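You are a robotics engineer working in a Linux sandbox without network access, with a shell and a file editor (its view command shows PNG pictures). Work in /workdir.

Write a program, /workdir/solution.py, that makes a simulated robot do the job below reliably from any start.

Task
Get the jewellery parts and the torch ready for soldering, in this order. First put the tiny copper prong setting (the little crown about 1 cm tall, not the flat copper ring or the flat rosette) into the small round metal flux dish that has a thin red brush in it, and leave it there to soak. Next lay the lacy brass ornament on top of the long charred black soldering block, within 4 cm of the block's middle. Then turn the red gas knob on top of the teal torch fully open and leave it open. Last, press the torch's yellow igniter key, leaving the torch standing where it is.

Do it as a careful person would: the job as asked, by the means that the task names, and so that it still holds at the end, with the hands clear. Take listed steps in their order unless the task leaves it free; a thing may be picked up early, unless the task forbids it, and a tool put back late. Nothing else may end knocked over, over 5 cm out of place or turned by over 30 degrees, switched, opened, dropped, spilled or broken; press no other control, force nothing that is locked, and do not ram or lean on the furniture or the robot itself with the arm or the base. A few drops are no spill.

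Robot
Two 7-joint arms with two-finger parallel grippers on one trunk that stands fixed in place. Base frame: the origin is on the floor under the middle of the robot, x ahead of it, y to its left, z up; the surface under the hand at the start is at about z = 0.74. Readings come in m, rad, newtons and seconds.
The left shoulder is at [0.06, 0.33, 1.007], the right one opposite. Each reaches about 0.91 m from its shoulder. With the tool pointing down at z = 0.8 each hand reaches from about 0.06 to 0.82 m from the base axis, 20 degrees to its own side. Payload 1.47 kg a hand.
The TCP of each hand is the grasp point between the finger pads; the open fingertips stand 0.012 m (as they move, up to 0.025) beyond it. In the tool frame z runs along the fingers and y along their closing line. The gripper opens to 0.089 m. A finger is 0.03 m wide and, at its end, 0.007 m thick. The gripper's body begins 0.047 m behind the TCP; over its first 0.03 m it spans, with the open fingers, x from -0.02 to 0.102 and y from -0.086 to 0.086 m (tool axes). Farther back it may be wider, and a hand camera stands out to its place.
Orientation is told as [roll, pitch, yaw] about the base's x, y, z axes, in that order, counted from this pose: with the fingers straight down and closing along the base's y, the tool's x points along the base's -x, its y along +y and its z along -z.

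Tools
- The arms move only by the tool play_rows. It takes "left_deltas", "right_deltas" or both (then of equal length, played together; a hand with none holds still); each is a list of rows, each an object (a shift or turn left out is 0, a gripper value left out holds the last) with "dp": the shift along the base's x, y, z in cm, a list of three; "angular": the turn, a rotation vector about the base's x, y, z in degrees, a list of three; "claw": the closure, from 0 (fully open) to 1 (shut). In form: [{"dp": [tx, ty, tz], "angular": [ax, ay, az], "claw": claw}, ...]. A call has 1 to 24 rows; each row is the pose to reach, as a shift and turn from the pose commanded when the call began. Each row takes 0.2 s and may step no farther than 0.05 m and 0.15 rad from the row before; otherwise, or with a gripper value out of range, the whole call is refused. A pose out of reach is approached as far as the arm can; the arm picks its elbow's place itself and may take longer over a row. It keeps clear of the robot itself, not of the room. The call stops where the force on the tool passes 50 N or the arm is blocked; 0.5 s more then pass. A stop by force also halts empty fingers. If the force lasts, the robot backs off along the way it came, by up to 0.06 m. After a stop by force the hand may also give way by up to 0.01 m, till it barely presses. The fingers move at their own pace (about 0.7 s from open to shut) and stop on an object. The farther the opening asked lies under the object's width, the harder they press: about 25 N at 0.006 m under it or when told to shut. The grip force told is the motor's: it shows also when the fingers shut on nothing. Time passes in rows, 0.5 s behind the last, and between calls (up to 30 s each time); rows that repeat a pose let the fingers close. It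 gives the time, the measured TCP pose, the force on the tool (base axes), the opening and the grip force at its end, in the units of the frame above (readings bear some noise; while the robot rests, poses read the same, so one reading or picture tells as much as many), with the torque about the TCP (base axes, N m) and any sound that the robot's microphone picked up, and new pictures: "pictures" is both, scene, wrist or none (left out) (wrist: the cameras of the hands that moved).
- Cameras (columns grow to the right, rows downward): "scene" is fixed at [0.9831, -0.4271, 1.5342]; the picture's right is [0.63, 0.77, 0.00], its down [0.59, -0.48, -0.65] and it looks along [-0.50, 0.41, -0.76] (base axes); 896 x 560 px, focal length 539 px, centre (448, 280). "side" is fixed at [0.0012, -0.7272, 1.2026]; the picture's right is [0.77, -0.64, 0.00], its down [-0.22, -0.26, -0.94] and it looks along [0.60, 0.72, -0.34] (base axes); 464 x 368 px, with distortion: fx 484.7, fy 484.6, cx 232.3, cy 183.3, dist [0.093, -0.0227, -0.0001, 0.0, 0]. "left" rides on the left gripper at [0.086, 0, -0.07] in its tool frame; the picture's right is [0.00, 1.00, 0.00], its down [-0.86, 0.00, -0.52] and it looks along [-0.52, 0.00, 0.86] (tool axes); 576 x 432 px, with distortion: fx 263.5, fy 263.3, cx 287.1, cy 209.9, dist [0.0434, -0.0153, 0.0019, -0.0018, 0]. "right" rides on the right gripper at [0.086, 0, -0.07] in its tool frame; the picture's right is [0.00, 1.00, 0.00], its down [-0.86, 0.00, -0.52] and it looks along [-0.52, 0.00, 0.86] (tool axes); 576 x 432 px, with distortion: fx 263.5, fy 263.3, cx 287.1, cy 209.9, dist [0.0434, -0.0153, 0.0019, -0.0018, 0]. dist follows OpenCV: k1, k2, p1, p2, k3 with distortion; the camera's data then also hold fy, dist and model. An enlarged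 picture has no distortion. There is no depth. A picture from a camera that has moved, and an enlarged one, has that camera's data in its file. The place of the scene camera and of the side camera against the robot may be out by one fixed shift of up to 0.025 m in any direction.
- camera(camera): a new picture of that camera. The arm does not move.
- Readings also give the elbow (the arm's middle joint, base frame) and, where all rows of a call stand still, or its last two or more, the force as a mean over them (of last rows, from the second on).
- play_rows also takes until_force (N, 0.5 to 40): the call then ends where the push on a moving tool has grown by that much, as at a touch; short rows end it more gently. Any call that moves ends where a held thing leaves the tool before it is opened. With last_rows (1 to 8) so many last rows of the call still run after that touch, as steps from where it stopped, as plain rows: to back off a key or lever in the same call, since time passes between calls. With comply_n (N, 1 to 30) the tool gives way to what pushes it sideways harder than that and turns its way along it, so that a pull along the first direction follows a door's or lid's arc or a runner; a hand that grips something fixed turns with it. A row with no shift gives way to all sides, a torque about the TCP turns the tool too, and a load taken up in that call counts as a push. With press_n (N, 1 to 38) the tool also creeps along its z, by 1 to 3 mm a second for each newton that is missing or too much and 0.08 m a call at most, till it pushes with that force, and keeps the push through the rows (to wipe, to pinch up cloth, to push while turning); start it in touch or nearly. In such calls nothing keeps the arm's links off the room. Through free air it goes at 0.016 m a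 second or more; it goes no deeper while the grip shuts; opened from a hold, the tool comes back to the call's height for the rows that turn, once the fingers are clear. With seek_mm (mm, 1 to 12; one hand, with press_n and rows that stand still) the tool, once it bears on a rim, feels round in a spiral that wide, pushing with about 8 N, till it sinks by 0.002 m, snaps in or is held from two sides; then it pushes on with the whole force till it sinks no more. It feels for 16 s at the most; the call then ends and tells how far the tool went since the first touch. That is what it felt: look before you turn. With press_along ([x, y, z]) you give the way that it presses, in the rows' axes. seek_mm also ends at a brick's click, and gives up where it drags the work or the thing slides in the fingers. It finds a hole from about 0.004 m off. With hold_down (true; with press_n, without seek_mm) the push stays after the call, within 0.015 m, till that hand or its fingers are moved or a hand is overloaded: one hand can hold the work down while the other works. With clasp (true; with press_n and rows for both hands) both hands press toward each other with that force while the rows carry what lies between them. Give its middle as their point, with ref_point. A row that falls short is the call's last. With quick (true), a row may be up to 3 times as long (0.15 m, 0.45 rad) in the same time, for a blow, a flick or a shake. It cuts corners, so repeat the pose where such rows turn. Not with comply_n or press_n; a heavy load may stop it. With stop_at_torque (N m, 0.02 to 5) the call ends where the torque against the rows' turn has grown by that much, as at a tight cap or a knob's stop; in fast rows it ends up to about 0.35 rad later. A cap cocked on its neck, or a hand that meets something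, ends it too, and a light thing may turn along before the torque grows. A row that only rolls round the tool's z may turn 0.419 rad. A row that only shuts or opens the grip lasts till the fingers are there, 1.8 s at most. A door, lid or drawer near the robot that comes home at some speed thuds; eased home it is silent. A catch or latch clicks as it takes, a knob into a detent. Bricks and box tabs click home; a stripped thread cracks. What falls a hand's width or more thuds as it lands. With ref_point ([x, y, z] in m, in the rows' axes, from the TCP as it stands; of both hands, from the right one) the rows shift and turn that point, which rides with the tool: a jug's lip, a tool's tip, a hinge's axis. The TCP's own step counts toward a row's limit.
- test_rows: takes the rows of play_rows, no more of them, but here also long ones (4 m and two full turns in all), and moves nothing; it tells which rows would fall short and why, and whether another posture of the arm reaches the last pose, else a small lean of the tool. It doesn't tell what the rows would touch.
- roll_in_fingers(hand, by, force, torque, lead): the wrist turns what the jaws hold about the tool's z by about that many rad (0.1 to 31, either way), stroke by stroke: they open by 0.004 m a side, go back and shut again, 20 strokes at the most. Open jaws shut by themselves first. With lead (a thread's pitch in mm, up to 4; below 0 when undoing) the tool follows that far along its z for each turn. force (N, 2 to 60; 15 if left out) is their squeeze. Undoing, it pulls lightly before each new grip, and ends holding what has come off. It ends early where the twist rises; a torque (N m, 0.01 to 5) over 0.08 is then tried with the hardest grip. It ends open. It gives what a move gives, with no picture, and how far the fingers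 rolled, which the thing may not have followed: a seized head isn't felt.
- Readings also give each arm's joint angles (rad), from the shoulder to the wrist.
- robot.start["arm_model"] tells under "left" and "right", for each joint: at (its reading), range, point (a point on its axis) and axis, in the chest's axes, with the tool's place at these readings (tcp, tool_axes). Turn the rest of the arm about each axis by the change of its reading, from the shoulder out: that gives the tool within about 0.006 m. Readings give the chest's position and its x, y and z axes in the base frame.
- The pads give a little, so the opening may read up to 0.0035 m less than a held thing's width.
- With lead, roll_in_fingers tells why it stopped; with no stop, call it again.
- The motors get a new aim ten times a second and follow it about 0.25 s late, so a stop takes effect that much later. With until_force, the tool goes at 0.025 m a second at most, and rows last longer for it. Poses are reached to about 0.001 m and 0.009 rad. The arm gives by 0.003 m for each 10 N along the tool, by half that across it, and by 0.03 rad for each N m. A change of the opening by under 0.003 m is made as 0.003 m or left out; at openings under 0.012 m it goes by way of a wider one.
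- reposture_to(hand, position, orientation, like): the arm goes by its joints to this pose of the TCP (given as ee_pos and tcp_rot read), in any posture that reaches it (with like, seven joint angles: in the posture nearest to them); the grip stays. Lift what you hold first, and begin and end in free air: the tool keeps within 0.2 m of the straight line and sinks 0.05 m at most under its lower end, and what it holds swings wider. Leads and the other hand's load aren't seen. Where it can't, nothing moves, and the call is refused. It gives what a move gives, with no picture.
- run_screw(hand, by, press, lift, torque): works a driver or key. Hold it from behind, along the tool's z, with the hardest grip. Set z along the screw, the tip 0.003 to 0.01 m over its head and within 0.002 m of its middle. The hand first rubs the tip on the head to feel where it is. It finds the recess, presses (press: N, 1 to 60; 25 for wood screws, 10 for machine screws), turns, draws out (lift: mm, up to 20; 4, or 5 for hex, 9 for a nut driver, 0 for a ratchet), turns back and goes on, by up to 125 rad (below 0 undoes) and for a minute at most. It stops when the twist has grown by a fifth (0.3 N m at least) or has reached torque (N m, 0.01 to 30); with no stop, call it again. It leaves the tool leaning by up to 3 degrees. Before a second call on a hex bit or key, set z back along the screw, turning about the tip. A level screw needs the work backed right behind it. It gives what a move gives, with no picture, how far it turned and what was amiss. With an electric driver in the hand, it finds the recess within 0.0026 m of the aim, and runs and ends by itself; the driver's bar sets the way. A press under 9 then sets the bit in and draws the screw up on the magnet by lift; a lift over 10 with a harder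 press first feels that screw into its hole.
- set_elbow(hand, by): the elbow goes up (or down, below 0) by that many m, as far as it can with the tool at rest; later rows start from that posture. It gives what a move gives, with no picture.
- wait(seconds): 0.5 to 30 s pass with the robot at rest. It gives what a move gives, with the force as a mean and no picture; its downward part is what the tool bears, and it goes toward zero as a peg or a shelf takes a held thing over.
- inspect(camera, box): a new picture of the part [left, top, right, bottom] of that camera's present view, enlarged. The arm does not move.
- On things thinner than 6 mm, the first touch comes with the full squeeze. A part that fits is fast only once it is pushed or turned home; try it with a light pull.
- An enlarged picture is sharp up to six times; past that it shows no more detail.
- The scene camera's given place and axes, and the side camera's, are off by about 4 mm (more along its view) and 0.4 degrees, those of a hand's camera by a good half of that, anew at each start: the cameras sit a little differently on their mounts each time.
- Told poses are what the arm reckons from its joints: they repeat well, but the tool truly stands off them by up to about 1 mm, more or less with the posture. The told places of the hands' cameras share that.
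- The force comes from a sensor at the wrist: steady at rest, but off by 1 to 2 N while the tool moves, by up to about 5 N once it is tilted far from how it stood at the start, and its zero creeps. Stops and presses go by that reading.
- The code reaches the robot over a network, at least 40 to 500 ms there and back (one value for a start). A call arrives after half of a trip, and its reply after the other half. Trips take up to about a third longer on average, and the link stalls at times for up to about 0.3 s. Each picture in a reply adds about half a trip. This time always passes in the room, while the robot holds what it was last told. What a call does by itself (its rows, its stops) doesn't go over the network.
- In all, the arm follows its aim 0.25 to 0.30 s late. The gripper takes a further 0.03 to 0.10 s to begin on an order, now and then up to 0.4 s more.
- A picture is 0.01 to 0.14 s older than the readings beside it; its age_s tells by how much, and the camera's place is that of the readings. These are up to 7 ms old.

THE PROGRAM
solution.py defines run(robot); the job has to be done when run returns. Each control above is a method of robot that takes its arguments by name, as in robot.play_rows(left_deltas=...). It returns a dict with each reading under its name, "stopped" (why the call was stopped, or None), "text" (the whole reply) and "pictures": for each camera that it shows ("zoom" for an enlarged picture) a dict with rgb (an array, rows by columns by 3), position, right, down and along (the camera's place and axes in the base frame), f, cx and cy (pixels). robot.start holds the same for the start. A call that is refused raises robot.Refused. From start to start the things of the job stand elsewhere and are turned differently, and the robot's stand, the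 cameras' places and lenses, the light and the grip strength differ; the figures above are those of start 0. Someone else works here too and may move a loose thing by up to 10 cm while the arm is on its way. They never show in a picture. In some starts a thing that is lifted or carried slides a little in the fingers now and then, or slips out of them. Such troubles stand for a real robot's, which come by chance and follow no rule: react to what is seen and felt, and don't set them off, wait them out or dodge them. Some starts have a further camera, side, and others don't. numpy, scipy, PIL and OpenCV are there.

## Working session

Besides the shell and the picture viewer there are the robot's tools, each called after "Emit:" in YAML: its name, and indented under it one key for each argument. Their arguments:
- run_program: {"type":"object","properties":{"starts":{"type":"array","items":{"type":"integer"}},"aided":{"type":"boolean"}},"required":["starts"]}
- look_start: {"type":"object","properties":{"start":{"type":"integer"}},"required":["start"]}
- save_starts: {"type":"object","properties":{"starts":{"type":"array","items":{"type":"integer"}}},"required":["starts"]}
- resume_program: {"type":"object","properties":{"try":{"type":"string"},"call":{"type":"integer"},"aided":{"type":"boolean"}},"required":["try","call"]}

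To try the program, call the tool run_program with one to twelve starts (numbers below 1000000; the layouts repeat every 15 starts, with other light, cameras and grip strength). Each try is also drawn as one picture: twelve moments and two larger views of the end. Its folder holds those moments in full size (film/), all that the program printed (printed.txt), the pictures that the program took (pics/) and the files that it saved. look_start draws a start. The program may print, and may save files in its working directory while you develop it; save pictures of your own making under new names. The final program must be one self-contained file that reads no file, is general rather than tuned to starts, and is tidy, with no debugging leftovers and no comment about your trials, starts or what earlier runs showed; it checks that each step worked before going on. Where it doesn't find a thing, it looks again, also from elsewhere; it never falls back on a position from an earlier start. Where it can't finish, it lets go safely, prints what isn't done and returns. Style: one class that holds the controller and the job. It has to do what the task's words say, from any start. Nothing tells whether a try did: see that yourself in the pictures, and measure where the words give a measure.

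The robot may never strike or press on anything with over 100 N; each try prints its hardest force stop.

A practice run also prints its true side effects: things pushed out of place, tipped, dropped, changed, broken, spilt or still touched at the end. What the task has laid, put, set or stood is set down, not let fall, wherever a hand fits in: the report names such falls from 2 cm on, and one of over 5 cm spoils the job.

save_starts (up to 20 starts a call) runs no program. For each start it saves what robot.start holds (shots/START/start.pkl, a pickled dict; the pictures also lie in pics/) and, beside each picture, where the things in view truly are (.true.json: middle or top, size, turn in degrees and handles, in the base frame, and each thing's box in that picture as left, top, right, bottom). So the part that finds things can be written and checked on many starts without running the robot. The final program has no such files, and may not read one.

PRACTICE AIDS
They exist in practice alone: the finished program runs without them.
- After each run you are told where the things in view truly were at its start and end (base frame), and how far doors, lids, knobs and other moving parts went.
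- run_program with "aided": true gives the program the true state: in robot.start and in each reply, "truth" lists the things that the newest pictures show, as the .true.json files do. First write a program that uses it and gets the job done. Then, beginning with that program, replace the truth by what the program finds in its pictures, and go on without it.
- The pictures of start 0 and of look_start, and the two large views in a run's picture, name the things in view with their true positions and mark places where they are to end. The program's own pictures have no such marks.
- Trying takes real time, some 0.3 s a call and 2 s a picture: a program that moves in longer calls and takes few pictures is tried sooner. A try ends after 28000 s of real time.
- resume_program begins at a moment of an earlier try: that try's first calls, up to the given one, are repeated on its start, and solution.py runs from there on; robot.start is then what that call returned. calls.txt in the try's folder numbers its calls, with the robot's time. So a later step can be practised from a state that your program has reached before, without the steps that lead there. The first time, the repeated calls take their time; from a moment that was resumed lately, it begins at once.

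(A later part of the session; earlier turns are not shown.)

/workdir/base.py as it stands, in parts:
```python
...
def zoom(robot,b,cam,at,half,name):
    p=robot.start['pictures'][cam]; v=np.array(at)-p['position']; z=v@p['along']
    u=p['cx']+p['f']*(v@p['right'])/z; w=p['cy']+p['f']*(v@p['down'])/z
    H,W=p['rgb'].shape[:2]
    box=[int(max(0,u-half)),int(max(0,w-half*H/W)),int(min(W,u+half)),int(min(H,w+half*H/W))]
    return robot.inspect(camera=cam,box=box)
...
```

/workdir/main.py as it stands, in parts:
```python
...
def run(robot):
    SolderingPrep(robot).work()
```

Emit:
run_program:
  starts: [86,87,88,89,90,91,92,93,94,95]

```text
start 86: the program ran to its end; ended at 573 s after 383 calls; force stops 0; side effects: none; picture: runs/033_start86/film.png
truly, at the start (base frame, m): copper prong setting middle [0.53, -0.061, 0.744], turned 137.0 degrees; flux dish middle [0.39, 0.064, 0.755], turned -90.0 degrees; brass filigree ornament middle [0.753, -0.26, 0.749], turned -98.0 degrees; charred soldering block middle [0.486, 0.218, 0.761], turned -90.0 degrees; torch gas knob middle [0.62, 0.04, 0.901], turned to 0.0 degrees (shut 0.0, open 120.0); torch igniter key middle [0.593, 0.04, 0.871], slid to -0.0 (shut 0.0, open 0.005); sooted clay tile middle [0.439, 0.224, 0.744], turned -90.0 degrees; flux brush middle [0.387, 0.086, 0.768], turned -91.0 degrees; broken black tile middle [0.537, 0.248, 0.744], turned -90.0 degrees; round wooden block middle [0.453, 0.025, 0.781], turned -90.0 degrees; butane torch middle [0.635, 0.04, 0.818], turned -90.0 degrees; chain nose pliers handle middle [0.384, -0.117, 0.745], turned to 0.0 degrees (shut 0.0, open 35.0); chain nose pliers middle [0.412, -0.116, 0.745], turned -90.0 degrees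; copper halo ring middle [0.385, -0.028, 0.741], turned -90.0 degrees; bent copper strip middle [0.446, -0.149, 0.74], turned -90.0 degrees; steel binding wire middle [0.441, -0.06, 0.74], turned -90.0 degrees
truly, at the end (base frame, m): copper prong setting middle [0.389, 0.062, 0.759], turned 61.0 degrees; flux dish middle [0.39, 0.064, 0.755], turned -90.0 degrees; brass filigree ornament middle [0.49, 0.22, 0.782], turned -95.0 degrees; charred soldering block middle [0.486, 0.218, 0.761], turned -90.0 degrees; torch gas knob middle [0.624, 0.039, 0.901], turned to 120.0 degrees (shut 0.0, open 120.0); torch igniter key middle [0.597, 0.037, 0.871], slid to -0.0 (shut 0.0, open 0.005); phone middle [0.483, -0.481, 0.794], turned -132.0 degrees; small plastic disc middle [0.41, -0.409, 0.742], turned -90.0 degrees; phone stand middle [0.46, -0.458, 0.77], turned -132.0 degrees; brass shanked ball burr middle [0.429, -0.337, 0.742], turned -90.0 degrees; rusty chasing punch middle [0.444, -0.292, 0.746], turned -90.0 degrees; fine copper wire middle [0.451, -0.289, 0.74], turned -90.0 degrees; red wire coil middle [0.51, -0.341, 0.759], turned -90.0 degrees
truly, parts that move: torch gas knob turns from 0 (shut) to 120 (open) degrees: 0 at the start, 0 to 120 on the way, 120 at the end; torch igniter key slides from 0 (shut) to 5 (open) mm: -0 at the start, -0 to 5 on the way, -0 at the end; chain nose pliers handle turns from 0 (shut) to 35 (open) degrees: 0 at the start, 0 to 0 on the way, 0 at the end; soldering tweezers leaf turns from 0 (shut) to 2 (open) degrees: -0 at the start, -0 to -0 on the way, -0 at the end; blue lined tool drawer slides from 0 (shut) to 330 (open) mm: 0 at the start, 0 to 0 on the way, 0 at the end

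start 87: the program ran to its end; ended at 467 s after 257 calls; force stops 0; side effects: none; picture: runs/033_start87/film.png
truly, at the start (base frame, m): copper prong setting middle [0.311, -0.191, 0.744], turned -140.0 degrees; flux dish middle [0.339, 0.064, 0.755], turned -90.0 degrees; brass filigree ornament middle [0.703, -0.26, 0.749], turned -98.0 degrees; charred soldering block middle [0.436, 0.218, 0.761], turned -90.0 degrees; torch gas knob middle [0.57, 0.04, 0.901], turned to 0.0 degrees (shut 0.0, open 120.0); torch igniter key middle [0.543, 0.04, 0.871], slid to -0.0 (shut 0.0, open 0.005); flux brush middle [0.337, 0.086, 0.768], turned -91.0 degrees; round wooden block middle [0.403, 0.025, 0.781], turned -90.0 degrees; butane torch middle [0.585, 0.04, 0.818], turned -90.0 degrees; chain nose pliers middle [0.362, -0.116, 0.745], turned -90.0 degrees; chain nose pliers handle middle [0.334, -0.117, 0.745], turned to 0.0 degrees (shut 0.0, open 35.0); bent copper strip middle [0.397, -0.149, 0.74], turned -90.0 degrees; bright copper wire middle [0.412, -0.214, 0.742], turned -90.0 degrees; brass square middle [0.416, -0.194, 0.74], turned -90.0 degrees; clay crucible middle [0.455, -0.232, 0.754], turned -98.0 degrees; sooted clay tile middle [0.389, 0.224, 0.744], turned -90.0 degrees
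truly, at the end (base frame, m): copper prong setting middle [0.334, 0.06, 0.759], turned 151.0 degrees; flux dish middle [0.337, 0.063, 0.755], turned -90.0 degrees; brass filigree ornament middle [0.44, 0.219, 0.782], turned -75.0 degrees; charred soldering block middle [0.436, 0.218, 0.761], turned -90.0 degrees; torch gas knob middle [0.574, 0.038, 0.901], turned to 120.0 degrees (shut 0.0, open 120.0); torch igniter key middle [0.548, 0.036, 0.871], slid to -0.0 (shut 0.0, open 0.005); phone middle [0.433, -0.481, 0.794], turned -132.0 degrees; small plastic disc middle [0.36, -0.409, 0.742], turned -90.0 degrees; phone stand middle [0.41, -0.458, 0.77], turned -132.0 degrees; brass shanked ball burr middle [0.379, -0.337, 0.742], turned -90.0 degrees; rusty chasing punch middle [0.394, -0.292, 0.746], turned -90.0 degrees; balled tissue middle [0.479, -0.4, 0.749]; fine copper wire middle [0.399, -0.292, 0.74], turned -90.0 degrees; red wire coil middle [0.46, -0.341, 0.759], turned -90.0 degrees; fine copper wire middle [0.401, -0.289, 0.74], turned -90.0 degrees; brass sheet middle [0.448, -0.344, 0.74], turned -90.0 degrees
truly, parts that move: torch gas knob turns from 0 (shut) to 120 (open) degrees: 0 at the start, 0 to 120 on the way, 120 at the end; torch igniter key slides from 0 (shut) to 5 (open) mm: -0 at the start, -0 to 5 on the way, -0 at the end; chain nose pliers handle turns from 0 (shut) to 35 (open) degrees: 0 at the start, 0 to 0 on the way, 0 at the end; soldering tweezers leaf turns from 0 (shut) to 2 (open) degrees: -0 at the start, -0 to -0 on the way, -0 at the end; blue lined tool drawer slides from 0 (shut) to 330 (open) mm: 0 at the start, 0 to 0 on the way, 0 at the end

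start 88: the program ran to its end; ended at 365 s after 236 calls; force stops 0; side effects: none; picture: runs/033_start88/film.png
truly, at the start (base frame, m): copper prong setting middle [0.425, -0.073, 0.744], turned -158.0 degrees; flux dish middle [0.29, 0.064, 0.755], turned -90.0 degrees; brass filigree ornament middle [0.653, -0.26, 0.749], turned -98.0 degrees; charred soldering block middle [0.386, 0.218, 0.761], turned -90.0 degrees; torch gas knob middle [0.52, 0.04, 0.901], turned to 0.0 degrees (shut 0.0, open 120.0); torch igniter key middle [0.493, 0.04, 0.871], slid to -0.0 (shut 0.0, open 0.005); butane torch middle [0.535, 0.04, 0.818], turned -90.0 degrees; dapping punch middle [0.484, -0.169, 0.75], turned -90.0 degrees; clay crucible middle [0.405, -0.232, 0.754], turned -98.0 degrees; pumice stone middle [0.46, -0.214, 0.748], turned -70.0 degrees; lid middle [0.712, -0.057, 1.053], turned -90.0 degrees; bright copper wire middle [0.391, -0.189, 0.741], turned -90.0 degrees; rotary handpiece middle [0.454, -0.256, 0.753], turned -90.0 degrees; brass rod middle [0.502, -0.129, 0.741], turned -90.0 degrees; brass square middle [0.366, -0.194, 0.74], turned -90.0 degrees; bright copper wire middle [0.362, -0.214, 0.742], turned -90.0 degrees
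truly, at the end (base frame, m): copper prong setting middle [0.289, 0.057, 0.759], turned 162.0 degrees; flux dish middle [0.29, 0.064, 0.755], turned -90.0 degrees; brass filigree ornament middle [0.385, 0.221, 0.782], turned -82.0 degrees; charred soldering block middle [0.386, 0.218, 0.761], turned -90.0 degrees; torch gas knob middle [0.521, 0.039, 0.901], turned to 120.0 degrees (shut 0.0, open 120.0); torch igniter key middle [0.495, 0.037, 0.871], slid to -0.0 (shut 0.0, open 0.005); phone middle [0.383, -0.481, 0.794], turned -132.0 degrees; phone stand middle [0.36, -0.458, 0.77], turned -132.0 degrees; small plastic disc middle [0.31, -0.409, 0.742], turned -90.0 degrees; brass shanked ball burr middle [0.329, -0.337, 0.742], turned -90.0 degrees; balled tissue middle [0.429, -0.4, 0.749]; red wire coil middle [0.41, -0.341, 0.759], turned -90.0 degrees; brass sheet middle [0.398, -0.344, 0.74], turned -90.0 degrees; rusty chasing punch middle [0.344, -0.292, 0.746], turned -90.0 degrees; brass sheet middle [0.431, -0.332, 0.74], turned -90.0 degrees; clay crucible middle [0.405, -0.232, 0.754], turned -98.0 degrees
truly, parts that move: torch gas knob turns from 0 (shut) to 120 (open) degrees: 0 at the start, 0 to 120 on the way, 120 at the end; torch igniter key slides from 0 (shut) to 5 (open) mm: -0 at the start, -0 to 5 on the way, -0 at the end; soldering tweezers leaf turns from 0 (shut) to 2 (open) degrees: -0 at the start, -0 to -0 on the way, -0 at the end; chain nose pliers handle turns from 0 (shut) to 35 (open) degrees: 0 at the start, 0 to 0 on the way, 0 at the end; blue lined tool drawer slides from 0 (shut) to 330 (open) mm: 0 at the start, 0 to 0 on the way, 0 at the end

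start 89: the program ran to its end; ended at 379 s after 236 calls; force stops 0; side effects: none; picture: runs/033_start89/film.png
truly, at the start (base frame, m): copper prong setting middle [0.362, -0.252, 0.744], turned 16.0 degrees; flux dish middle [0.389, 0.014, 0.755], turned -90.0 degrees; brass filigree ornament middle [0.753, -0.31, 0.749], turned -98.0 degrees; charred soldering block middle [0.486, 0.168, 0.761], turned -90.0 degrees; torch gas knob middle [0.62, -0.01, 0.901], turned to 0.0 degrees (shut 0.0, open 120.0); torch igniter key middle [0.593, -0.01, 0.871], slid to -0.0 (shut 0.0, open 0.005); flux brush middle [0.387, 0.036, 0.768], turned -91.0 degrees; round wooden block middle [0.453, -0.025, 0.781], turned -90.0 degrees; sooted clay tile middle [0.439, 0.174, 0.744], turned -90.0 degrees; butane torch middle [0.635, -0.01, 0.818], turned -90.0 degrees; broken black tile middle [0.537, 0.198, 0.744], turned -90.0 degrees; clay crucible middle [0.505, -0.282, 0.754], turned -98.0 degrees; fine copper wire middle [0.442, -0.283, 0.74], turned -90.0 degrees; bright copper wire middle [0.462, -0.264, 0.742], turned -90.0 degrees; thick copper wire middle [0.472, -0.269, 0.741], turned -90.0 degrees; rusty chasing punch middle [0.444, -0.342, 0.746], turned -90.0 degrees
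truly, at the end (base frame, m): copper prong setting middle [0.387, 0.008, 0.759], turned -32.0 degrees; flux dish middle [0.388, 0.012, 0.755], turned -89.0 degrees; brass filigree ornament middle [0.489, 0.17, 0.782], turned -79.0 degrees; charred soldering block middle [0.486, 0.168, 0.761], turned -90.0 degrees; torch gas knob middle [0.622, -0.011, 0.901], turned to 119.9 degrees (shut 0.0, open 120.0); torch igniter key middle [0.595, -0.014, 0.871], slid to -0.0 (shut 0.0, open 0.005); phone middle [0.483, -0.531, 0.794], turned -132.0 degrees; small plastic disc middle [0.41, -0.459, 0.742], turned -90.0 degrees; brass shanked ball burr middle [0.429, -0.387, 0.742], turned -90.0 degrees; rusty chasing punch middle [0.444, -0.342, 0.746], turned -90.0 degrees; phone stand middle [0.46, -0.508, 0.77], turned -132.0 degrees; red wire coil middle [0.51, -0.391, 0.759], turned -90.0 degrees; fine copper wire middle [0.442, -0.283, 0.74], turned -90.0 degrees; brass sheet middle [0.498, -0.394, 0.74], turned -90.0 degrees
truly, parts that move: torch gas knob turns from 0 (shut) to 120 (open) degrees: 0 at the start, 0 to 120 on the way, 119.9 at the end; torch igniter key slides from 0 (shut) to 5 (open) mm: -0 at the start, -0 to 5 on the way, -0 at the end; chain nose pliers handle turns from 0 (shut) to 35 (open) degrees: 0 at the start, 0 to 0 on the way, 0 at the end; soldering tweezers leaf turns from 0 (shut) to 2 (open) degrees: -0 at the start, -0 to -0 on the way, -0 at the end; blue lined tool drawer slides from 0 (shut) to 330 (open) mm: 0 at the start, 0 to 0 on the way, 0 at the end

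start 90: the program ran to its end; ended at 360 s after 236 calls; force stops 0; side effects: none; picture: runs/033_start90/film.png
truly, at the start (base frame, m): copper prong setting middle [0.363, -0.105, 0.744], turned -175.0 degrees; flux dish middle [0.389, 0.064, 0.755], turned -90.0 degrees; brass filigree ornament middle [0.753, -0.26, 0.749], turned -98.0 degrees; charred soldering block middle [0.486, 0.218, 0.761], turned -90.0 degrees; torch gas knob middle [0.62, 0.04, 0.901], turned to 0.0 degrees (shut 0.0, open 120.0); torch igniter key middle [0.593, 0.04, 0.871], slid to -0.0 (shut 0.0, open 0.005); flux brush middle [0.387, 0.086, 0.768], turned -91.0 degrees; chain nose pliers handle middle [0.384, -0.117, 0.745], turned to 0.0 degrees (shut 0.0, open 35.0); chain nose pliers middle [0.412, -0.116, 0.745], turned -90.0 degrees; round wooden block middle [0.453, 0.025, 0.781], turned -90.0 degrees; bent copper strip middle [0.447, -0.149, 0.74], turned -90.0 degrees; sooted clay tile middle [0.439, 0.224, 0.744], turned -90.0 degrees; bright copper wire middle [0.462, -0.214, 0.742], turned -90.0 degrees; brass square middle [0.466, -0.194, 0.74], turned -90.0 degrees; fine copper wire middle [0.442, -0.233, 0.74], turned -90.0 degrees; copper halo ring middle [0.385, -0.028, 0.741], turned -90.0 degrees
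truly, at the end (base frame, m): copper prong setting middle [0.389, 0.058, 0.759], turned 170.0 degrees; flux dish middle [0.39, 0.067, 0.755], turned -89.0 degrees; brass filigree ornament middle [0.49, 0.218, 0.782], turned -79.0 degrees; charred soldering block middle [0.486, 0.218, 0.761], turned -90.0 degrees; torch gas knob middle [0.623, 0.04, 0.901], turned to 120.0 degrees (shut 0.0, open 120.0); torch igniter key middle [0.596, 0.038, 0.871], slid to -0.0 (shut 0.0, open 0.005); phone middle [0.483, -0.481, 0.794], turned -132.0 degrees; small plastic disc middle [0.41, -0.409, 0.742], turned -90.0 degrees; phone stand middle [0.46, -0.458, 0.77], turned -132.0 degrees; brass shanked ball burr middle [0.429, -0.337, 0.742], turned -90.0 degrees; rusty chasing punch middle [0.444, -0.292, 0.746], turned -90.0 degrees
truly, parts that move: torch gas knob turns from 0 (shut) to 120 (open) degrees: 0 at the start, 0 to 120 on the way, 120 at the end; torch igniter key slides from 0 (shut) to 5 (open) mm: -0 at the start, -0 to 5 on the way, -0 at the end; chain nose pliers handle turns from 0 (shut) to 35 (open) degrees: 0 at the start, 0 to 0 on the way, -0 at the end; soldering tweezers leaf turns from 0 (shut) to 2 (open) degrees: -0 at the start, -0 to -0 on the way, -0 at the end; blue lined tool drawer slides from 0 (shut) to 330 (open) mm: 0 at the start, 0 to 0 on the way, 0 at the end

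start 91: the program ran to its end; ended at 357 s after 238 calls; force stops 0; side effects: none; picture: runs/033_start91/film.png
truly, at the start (base frame, m): copper prong setting middle [0.449, -0.012, 0.744], turned -108.0 degrees; flux dish middle [0.29, 0.064, 0.755], turned -90.0 degrees; brass filigree ornament middle [0.653, -0.26, 0.749], turned -98.0 degrees; charred soldering block middle [0.386, 0.218, 0.761], turned -90.0 degrees; torch gas knob middle [0.52, 0.04, 0.901], turned to 0.0 degrees (shut 0.0, open 120.0); torch igniter key middle [0.493, 0.04, 0.871], slid to -0.0 (shut 0.0, open 0.005); broken black tile middle [0.437, 0.248, 0.744], turned -90.0 degrees; sooted clay tile middle [0.339, 0.224, 0.744], turned -90.0 degrees; butane torch middle [0.535, 0.04, 0.818], turned -90.0 degrees; lid middle [0.712, -0.057, 1.053], turned -90.0 degrees; chain nose pliers middle [0.312, -0.116, 0.745], turned -90.0 degrees; bent copper strip middle [0.346, -0.149, 0.74], turned -90.0 degrees; clay crucible middle [0.405, -0.232, 0.754], turned -98.0 degrees; bright copper wire middle [0.391, -0.189, 0.741], turned -90.0 degrees; flux brush middle [0.287, 0.086, 0.768], turned -91.0 degrees; brass square middle [0.366, -0.194, 0.74], turned -90.0 degrees
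truly, at the end (base frame, m): copper prong setting middle [0.283, 0.059, 0.759], turned 150.0 degrees; flux dish middle [0.29, 0.065, 0.755], turned -90.0 degrees; brass filigree ornament middle [0.387, 0.223, 0.782], turned -78.0 degrees; charred soldering block middle [0.386, 0.218, 0.761], turned -90.0 degrees; torch gas knob middle [0.523, 0.037, 0.901], turned to 119.2 degrees (shut 0.0, open 120.0); torch igniter key middle [0.496, 0.034, 0.871], slid to -0.0 (shut 0.0, open 0.005); phone middle [0.383, -0.481, 0.794], turned -132.0 degrees; phone stand middle [0.36, -0.458, 0.77], turned -132.0 degrees; small plastic disc middle [0.31, -0.409, 0.742], turned -90.0 degrees; brass shanked ball burr middle [0.329, -0.337, 0.742], turned -90.0 degrees; balled tissue middle [0.429, -0.4, 0.749]; red wire coil middle [0.41, -0.341, 0.759], turned -90.0 degrees; brass sheet middle [0.398, -0.344, 0.74], turned -90.0 degrees; rusty chasing punch middle [0.344, -0.292, 0.746], turned -90.0 degrees; fine copper wire middle [0.349, -0.292, 0.74], turned -90.0 degrees; fine copper wire middle [0.351, -0.289, 0.74], turned -90.0 degrees
truly, parts that move: torch gas knob turns from 0 (shut) to 120 (open) degrees: 0 at the start, 0 to 119.2 on the way, 119.2 at the end; torch igniter key slides from 0 (shut) to 5 (open) mm: -0 at the start, -0 to 5 on the way, -0 at the end; chain nose pliers handle turns from 0 (shut) to 35 (open) degrees: 0 at the start, 0 to 0 on the way, 0 at the end; soldering tweezers leaf turns from 0 (shut) to 2 (open) degrees: -0 at the start, -0 to -0 on the way, -0 at the end; blue lined tool drawer slides from 0 (shut) to 330 (open) mm: 0 at the start, 0 to 0 on the way, 0 at the end

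start 92: the program ran to its end; ended at 529 s after 296 calls; force stops 0; side effects: none; picture: runs/033_start92/film.png
truly, at the start (base frame, m): copper prong setting middle [0.574, -0.05, 0.744], turned -144.0 degrees; flux dish middle [0.39, 0.064, 0.755], turned -90.0 degrees; brass filigree ornament middle [0.753, -0.26, 0.749], turned -98.0 degrees; charred soldering block middle [0.486, 0.218, 0.761], turned -90.0 degrees; torch gas knob middle [0.62, 0.04, 0.901], turned to 0.0 degrees (shut 0.0, open 120.0); torch igniter key middle [0.593, 0.04, 0.871], slid to -0.0 (shut 0.0, open 0.005); flux brush middle [0.387, 0.086, 0.768], turned -91.0 degrees; chain nose pliers middle [0.412, -0.116, 0.745], turned -90.0 degrees; bent copper strip middle [0.446, -0.149, 0.74], turned -90.0 degrees; clay crucible middle [0.505, -0.232, 0.754], turned -98.0 degrees; bright copper wire middle [0.462, -0.214, 0.742], turned -90.0 degrees; brass square middle [0.466, -0.194, 0.74], turned -90.0 degrees; chain nose pliers handle middle [0.384, -0.117, 0.745], turned to 0.0 degrees (shut 0.0, open 35.0); thick copper wire middle [0.472, -0.219, 0.741], turned -90.0 degrees; fine copper wire middle [0.442, -0.233, 0.74], turned -90.0 degrees; bright copper wire middle [0.491, -0.189, 0.741], turned -90.0 degrees
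truly, at the end (base frame, m): copper prong setting middle [0.383, 0.059, 0.759], turned -21.0 degrees; flux dish middle [0.39, 0.062, 0.755], turned -91.0 degrees; brass filigree ornament middle [0.49, 0.222, 0.782], turned -80.0 degrees; charred soldering block middle [0.486, 0.218, 0.761], turned -90.0 degrees; torch gas knob middle [0.625, 0.04, 0.901], turned to 120.0 degrees (shut 0.0, open 120.0); torch igniter key middle [0.598, 0.038, 0.871], slid to -0.0 (shut 0.0, open 0.005); phone middle [0.483, -0.481, 0.794], turned -132.0 degrees; small plastic disc middle [0.41, -0.409, 0.742], turned -90.0 degrees; phone stand middle [0.46, -0.458, 0.77], turned -132.0 degrees; brass shanked ball burr middle [0.429, -0.337, 0.742], turned -90.0 degrees; rusty chasing punch middle [0.444, -0.292, 0.746], turned -90.0 degrees; red wire coil middle [0.51, -0.341, 0.759], turned -90.0 degrees
truly, parts that move: torch gas knob turns from 0 (shut) to 120 (open) degrees: 0 at the start, 0 to 120 on the way, 120 at the end; torch igniter key slides from 0 (shut) to 5 (open) mm: -0 at the start, -0 to 5 on the way, -0 at the end; chain nose pliers handle turns from 0 (shut) to 35 (open) degrees: 0 at the start, 0 to 0 on the way, 0 at the end; soldering tweezers leaf turns from 0 (shut) to 2 (open) degrees: -0 at the start, -0 to -0 on the way, -0 at the end; blue lined tool drawer slides from 0 (shut) to 330 (open) mm: 0 at the start, 0 to 0 on the way, 0 at the end

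start 93: the program ran to its end; ended at 389 s after 239 calls; force stops 0; side effects: none; picture: runs/033_start93/film.png
truly, at the start (base frame, m): copper prong setting middle [0.461, 0.012, 0.744], turned -76.0 degrees; flux dish middle [0.339, 0.064, 0.755], turned -90.0 degrees; brass filigree ornament middle [0.703, -0.26, 0.749], turned -98.0 degrees; charred soldering block middle [0.436, 0.218, 0.761], turned -90.0 degrees; torch gas knob middle [0.57, 0.04, 0.901], turned to 0.0 degrees (shut 0.0, open 120.0); torch igniter key middle [0.543, 0.04, 0.871], slid to -0.0 (shut 0.0, open 0.005); clay crucible middle [0.455, -0.232, 0.754], turned -98.0 degrees; bent copper strip middle [0.397, -0.149, 0.74], turned -90.0 degrees; bright copper wire middle [0.441, -0.189, 0.741], turned -90.0 degrees; chain nose pliers middle [0.362, -0.116, 0.745], turned -90.0 degrees; brass square middle [0.416, -0.194, 0.74], turned -90.0 degrees; dapping punch middle [0.534, -0.169, 0.75], turned -90.0 degrees; round wooden block middle [0.403, 0.025, 0.781], turned -90.0 degrees; bright copper wire middle [0.412, -0.214, 0.742], turned -90.0 degrees; steel binding wire middle [0.391, -0.06, 0.74], turned -90.0 degrees; butane torch middle [0.585, 0.04, 0.818], turned -90.0 degrees
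truly, at the end (base frame, m): copper prong setting middle [0.335, 0.055, 0.759], turned -21.0 degrees; flux dish middle [0.339, 0.063, 0.755], turned -90.0 degrees; brass filigree ornament middle [0.437, 0.218, 0.782], turned -79.0 degrees; charred soldering block middle [0.436, 0.218, 0.761], turned -90.0 degrees; torch gas knob middle [0.572, 0.04, 0.901], turned to 120.0 degrees (shut 0.0, open 120.0); torch igniter key middle [0.545, 0.038, 0.871], slid to -0.0 (shut 0.0, open 0.005); phone middle [0.433, -0.481, 0.794], turned -132.0 degrees; small plastic disc middle [0.36, -0.409, 0.742], turned -90.0 degrees; phone stand middle [0.41, -0.458, 0.77], turned -132.0 degrees; brass shanked ball burr middle [0.379, -0.337, 0.742], turned -90.0 degrees; rusty chasing punch middle [0.394, -0.292, 0.746], turned -90.0 degrees; balled tissue middle [0.479, -0.4, 0.749]; red wire coil middle [0.46, -0.341, 0.759], turned -90.0 degrees; brass sheet middle [0.448, -0.344, 0.74], turned -90.0 degrees; brass sheet middle [0.481, -0.332, 0.74], turned -90.0 degrees; sooted clay tile middle [0.389, 0.224, 0.744], turned -90.0 degrees
truly, parts that move: torch gas knob turns from 0 (shut) to 120 (open) degrees: 0 at the start, 0 to 120 on the way, 120 at the end; torch igniter key slides from 0 (shut) to 5 (open) mm: -0 at the start, -0 to 5 on the way, -0 at the end; soldering tweezers leaf turns from 0 (shut) to 2 (open) degrees: -0 at the start, -0 to -0 on the way, -0 at the end; blue lined tool drawer slides from 0 (shut) to 330 (open) mm: 0 at the start, 0 to 0 on the way, 0 at the end; chain nose pliers handle turns from 0 (shut) to 35 (open) degrees: 0 at the start, 0 to 0 on the way, 0 at the end

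start 94: the program ran to its end; ended at 363 s after 235 calls; force stops 0; side effects: none; picture: runs/033_start94/film.png
truly, at the start (base frame, m): copper prong setting middle [0.404, 0.005, 0.744], turned -123.0 degrees; flux dish middle [0.39, 0.064, 0.755], turned -90.0 degrees; brass filigree ornament middle [0.753, -0.26, 0.749], turned -98.0 degrees; charred soldering block middle [0.486, 0.218, 0.761], turned -90.0 degrees; torch gas knob middle [0.62, 0.04, 0.901], turned to 0.0 degrees (shut 0.0, open 120.0); torch igniter key middle [0.593, 0.04, 0.871], slid to -0.0 (shut 0.0, open 0.005); chain nose pliers handle middle [0.384, -0.117, 0.745], turned to 0.0 degrees (shut 0.0, open 35.0); chain nose pliers middle [0.412, -0.116, 0.745], turned -90.0 degrees; round wooden block middle [0.453, 0.025, 0.781], turned -90.0 degrees; bent copper strip middle [0.446, -0.149, 0.74], turned -90.0 degrees; copper halo ring middle [0.385, -0.028, 0.741], turned -90.0 degrees; steel binding wire middle [0.441, -0.06, 0.74], turned -90.0 degrees; flux brush middle [0.387, 0.086, 0.768], turned -91.0 degrees; brass square middle [0.466, -0.194, 0.74], turned -90.0 degrees; bright copper wire middle [0.462, -0.214, 0.742], turned -90.0 degrees; bright copper wire middle [0.491, -0.189, 0.741], turned -90.0 degrees
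truly, at the end (base frame, m): copper prong setting middle [0.384, 0.055, 0.759], turned -119.0 degrees; flux dish middle [0.387, 0.062, 0.755], turned -89.0 degrees; brass filigree ornament middle [0.491, 0.215, 0.782], turned -79.0 degrees; charred soldering block middle [0.486, 0.218, 0.761], turned -90.0 degrees; torch gas knob middle [0.624, 0.038, 0.901], turned to 119.9 degrees (shut 0.0, open 120.0); torch igniter key middle [0.597, 0.036, 0.871], slid to -0.0 (shut 0.0, open 0.005); phone middle [0.483, -0.481, 0.794], turned -132.0 degrees; small plastic disc middle [0.41, -0.409, 0.742], turned -90.0 degrees; phone stand middle [0.46, -0.458, 0.77], turned -132.0 degrees; brass shanked ball burr middle [0.429, -0.337, 0.742], turned -90.0 degrees; rusty chasing punch middle [0.444, -0.292, 0.746], turned -90.0 degrees
truly, parts that move: torch gas knob turns from 0 (shut) to 120 (open) degrees: 0 at the start, 0 to 119.9 on the way, 119.9 at the end; torch igniter key slides from 0 (shut) to 5 (open) mm: -0 at the start, -0 to 5 on the way, -0 at the end; chain nose pliers handle turns from 0 (shut) to 35 (open) degrees: 0 at the start, 0 to 0 on the way, 0 at the end; soldering tweezers leaf turns from 0 (shut) to 2 (open) degrees: -0 at the start, -0 to -0 on the way, -0 at the end; blue lined tool drawer slides from 0 (shut) to 330 (open) mm: 0 at the start, 0 to 0 on the way, 0 at the end

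start 95: the program ran to its end; ended at 438 s after 274 calls; force stops 0; side effects: none; picture: runs/033_start95/film.png
truly, at the start (base frame, m): copper prong setting middle [0.488, -0.084, 0.744], turned 51.0 degrees; flux dish middle [0.34, 0.064, 0.755], turned -90.0 degrees; brass filigree ornament middle [0.703, -0.26, 0.749], turned -98.0 degrees; charred soldering block middle [0.436, 0.218, 0.761], turned -90.0 degrees; torch gas knob middle [0.57, 0.04, 0.901], turned to 0.0 degrees (shut 0.0, open 120.0); torch igniter key middle [0.543, 0.04, 0.871], slid to -0.0 (shut 0.0, open 0.005); clay crucible middle [0.455, -0.232, 0.754], turned -98.0 degrees; bright copper wire middle [0.412, -0.214, 0.742], turned -90.0 degrees; thick copper wire middle [0.422, -0.219, 0.741], turned -90.0 degrees; brass square middle [0.416, -0.194, 0.74], turned -90.0 degrees; bright copper wire middle [0.441, -0.189, 0.741], turned -90.0 degrees; fine copper wire middle [0.392, -0.233, 0.74], turned -90.0 degrees; broken black tile middle [0.487, 0.248, 0.744], turned -90.0 degrees; rotary handpiece middle [0.504, -0.256, 0.753], turned -90.0 degrees; bent copper strip middle [0.396, -0.149, 0.74], turned -90.0 degrees; rusty chasing punch middle [0.394, -0.292, 0.746], turned -90.0 degrees
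truly, at the end (base frame, m): copper prong setting middle [0.33, 0.057, 0.759], turned -30.0 degrees; flux dish middle [0.336, 0.064, 0.755], turned -90.0 degrees; brass filigree ornament middle [0.441, 0.221, 0.782], turned -76.0 degrees; charred soldering block middle [0.436, 0.218, 0.761], turned -90.0 degrees; torch gas knob middle [0.575, 0.038, 0.901], turned to 120.0 degrees (shut 0.0, open 120.0); torch igniter key middle [0.548, 0.035, 0.871], slid to -0.0 (shut 0.0, open 0.005); phone middle [0.433, -0.481, 0.794], turned -132.0 degrees; small plastic disc middle [0.36, -0.409, 0.742], turned -90.0 degrees; phone stand middle [0.41, -0.458, 0.77], turned -132.0 degrees; brass shanked ball burr middle [0.379, -0.337, 0.742], turned -90.0 degrees; rusty chasing punch middle [0.394, -0.292, 0.746], turned -90.0 degrees; balled tissue middle [0.479, -0.4, 0.749]; fine copper wire middle [0.399, -0.292, 0.74], turned -90.0 degrees; red wire coil middle [0.46, -0.341, 0.759], turned -90.0 degrees; fine copper wire middle [0.401, -0.289, 0.74], turned -90.0 degrees; brass sheet middle [0.448, -0.344, 0.74], turned -90.0 degrees
truly, parts that move: torch gas knob turns from 0 (shut) to 120 (open) degrees: 0 at the start, 0 to 120 on the way, 120 at the end; torch igniter key slides from 0 (shut) to 5 (open) mm: -0 at the start, -0 to 5 on the way, -0 at the end; soldering tweezers leaf turns from 0 (shut) to 2 (open) degrees: -0 at the start, -0 to -0 on the way, -0 at the end; blue lined tool drawer slides from 0 (shut) to 330 (open) mm: 0 at the start, 0 to 0 on the way, 0 at the end; chain nose pliers handle turns from 0 (shut) to 35 (open) degrees: 0 at the start, 0 to 0 on the way, 0 at the end
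```

```bash
cd /workdir; for s in 86 87 88 89 90 91 92 93 94 95; do echo "$s printed: $(wc -c < runs/033_start$s/printed.txt)  other: $(grep -v -E 'play_rows$|inspect$' runs/033_start$s/calls.txt | tr '\n' ';' | cut -c1-300)"; done; ls runs/033_start86 runs/033_start86/film; ls runs/033_start86/pics | head -5; cat runs/033_start86/pics/$(ls runs/033_start86/pics | grep json | sed -n 40p); cmp solution.py runs/033_start86/solution.py && echo same
```

```text
86 printed: 0  other: 5 6.4 s reposture_to;16 18.5 s reposture_to;41 48.7 s reposture_to;98 152.7 s reposture_to;127 190.1 s reposture_to;183 282.1 s reposture_to;213 333.5 s reposture_to;
87 printed: 0  other: 15 24.5 s reposture_to;40 62.6 s reposture_to;118 221.1 s reposture_to;147 266.3 s reposture_to;174 327.4 s reposture_to;
88 printed: 0  other: 15 20.1 s reposture_to;40 52.5 s reposture_to;97 156.8 s reposture_to;126 194.9 s reposture_to;153 245.0 s reposture_to;
89 printed: 0  other: 15 20.5 s reposture_to;40 53.1 s reposture_to;125 201.8 s reposture_to;151 257.4 s reposture_to;
90 printed: 0  other: 5 6.3 s reposture_to;16 18.9 s reposture_to;41 51.4 s reposture_to;126 188.9 s reposture_to;153 242.6 s reposture_to;
91 printed: 0  other: 15 18.6 s reposture_to;40 47.8 s reposture_to;99 158.7 s reposture_to;128 194.3 s reposture_to;155 245.1 s reposture_to;
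92 printed: 0  other: 5 8.5 s reposture_to;16 24.4 s reposture_to;41 61.6 s reposture_to;175 307.6 s reposture_to;186 327.6 s reposture_to;213 385.7 s reposture_to;
93 printed: 0  other: 5 7.4 s reposture_to;16 21.2 s reposture_to;41 54.2 s reposture_to;66 116.5 s reposture_to;127 205.8 s reposture_to;155 263.3 s reposture_to;237 387.1 s reposture_to;
94 printed: 0  other: 5 6.5 s reposture_to;16 19.5 s reposture_to;41 50.6 s reposture_to;66 111.3 s reposture_to;125 192.8 s reposture_to;152 244.5 s reposture_to;
95 printed: 0  other: 5 8.2 s reposture_to;16 22.8 s reposture_to;41 55.8 s reposture_to;135 219.3 s reposture_to;164 261.2 s reposture_to;191 315.4 s reposture_to;
runs/033_start86:
calls.txt
film
film.png
pics
printed.txt
solution.py

runs/033_start86/film:
00_0s.png
01_25s.png
02_49s.png
03_67s.png
04_129s.png
05_166s.png
06_211s.png
07_265s.png
08_332s.png
09_390s.png
10_487s.png
11_573s.png
000_left.json
000_left.png
000_right.json
000_right.png
000_scene.json
{"position": [0.4688, -0.0018, 0.8707], "right": [0.6721, 0.7404, 0.0009], "down": [0.6341, -0.5762, 0.5158], "along": [0.3824, -0.3461, -0.8568], "f": 656.7, "cx": 291.2, "cy": 201.7, "age_s": 0.045}same
```

View /workdir/runs/033_start86/film.png

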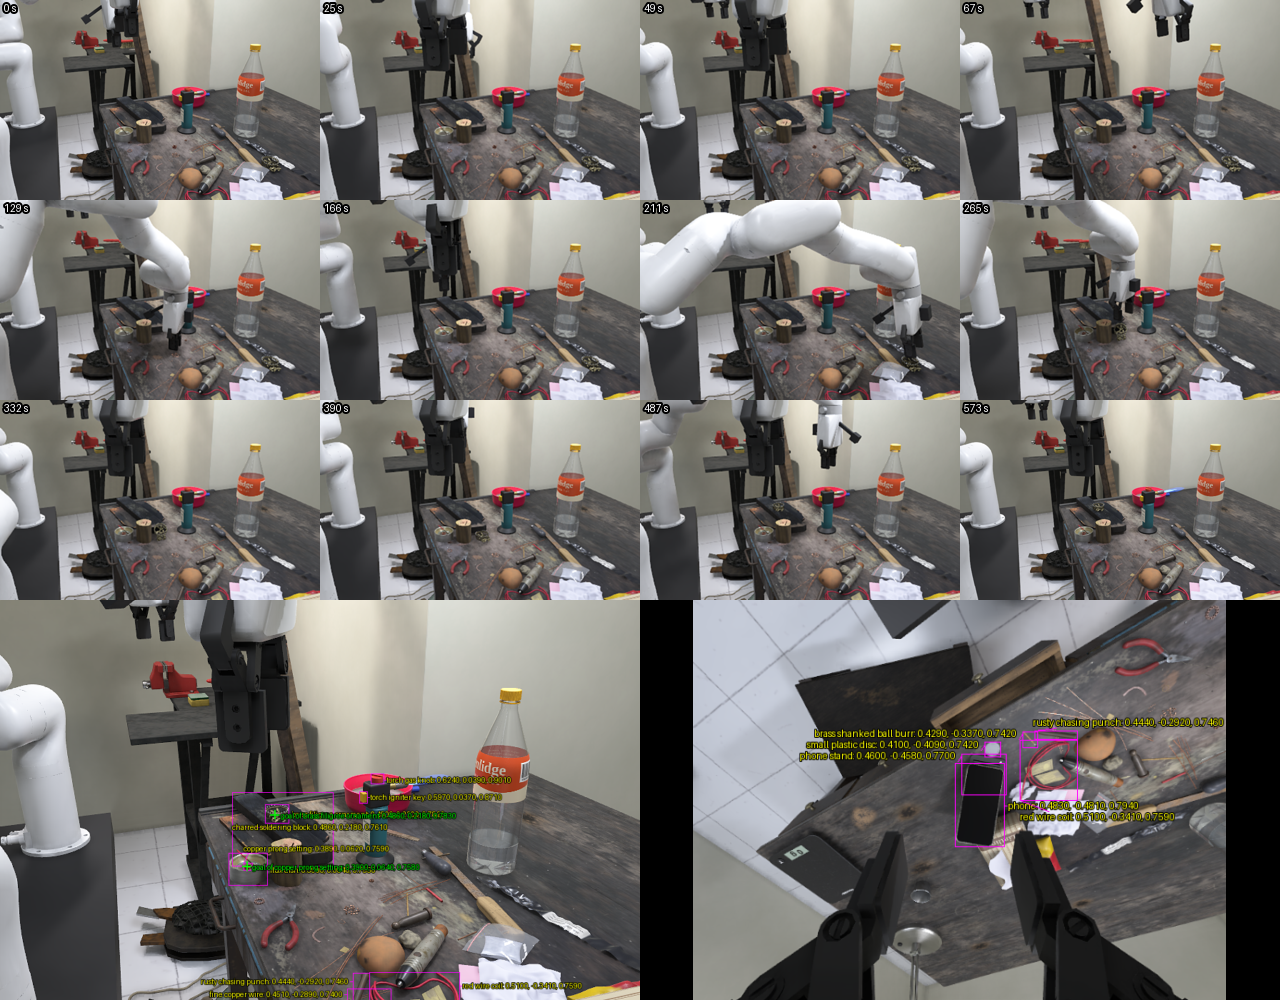

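```bash
cd /workdir; cat > t8.py <<'EOF'
import glob,cv2,numpy as np,sys,re
def sheet(run,lo,hi,out,n=10,w=190):
    T={int(l.split()[0]):l.split()[1] for l in open(f'runs/{run}/calls.txt') if l[0].isdigit()}
    ins=[k for k,l in ((int(l.split()[0]),l) for l in open(f'runs/{run}/calls.txt') if l[0].isdigit()) if 'inspect' in l]
    fs=sorted(glob.glob(f'runs/{run}/pics/*zoom.png')); ims=[]
    for f,k in list(zip(fs,ins))[lo:hi]:
        im=cv2.resize(cv2.imread(f),(w,w*3//4),interpolation=cv2.INTER_AREA); cv2.putText(im,'%s c%d %ss'%(run[-2:],k,T[k]),(2,12),0,0.42,(0,255,255),1); ims.append(im)
    while len(ims)%n: ims.append(np.zeros_like(ims[0]))
    return np.vstack([np.hstack(ims[i:i+n]) for i in range(0,len(ims),n)])
cv2.imwrite('v/a.png',sheet('033_start86',54,124,''))
cv2.imwrite('v/b.png',np.vstack([sheet('033_start87',26,56,''),sheet('033_start92',26,76,''),sheet('033_start95',26,56,'')]))
EOF
python3 t8.py
```

```text
(no output)
```

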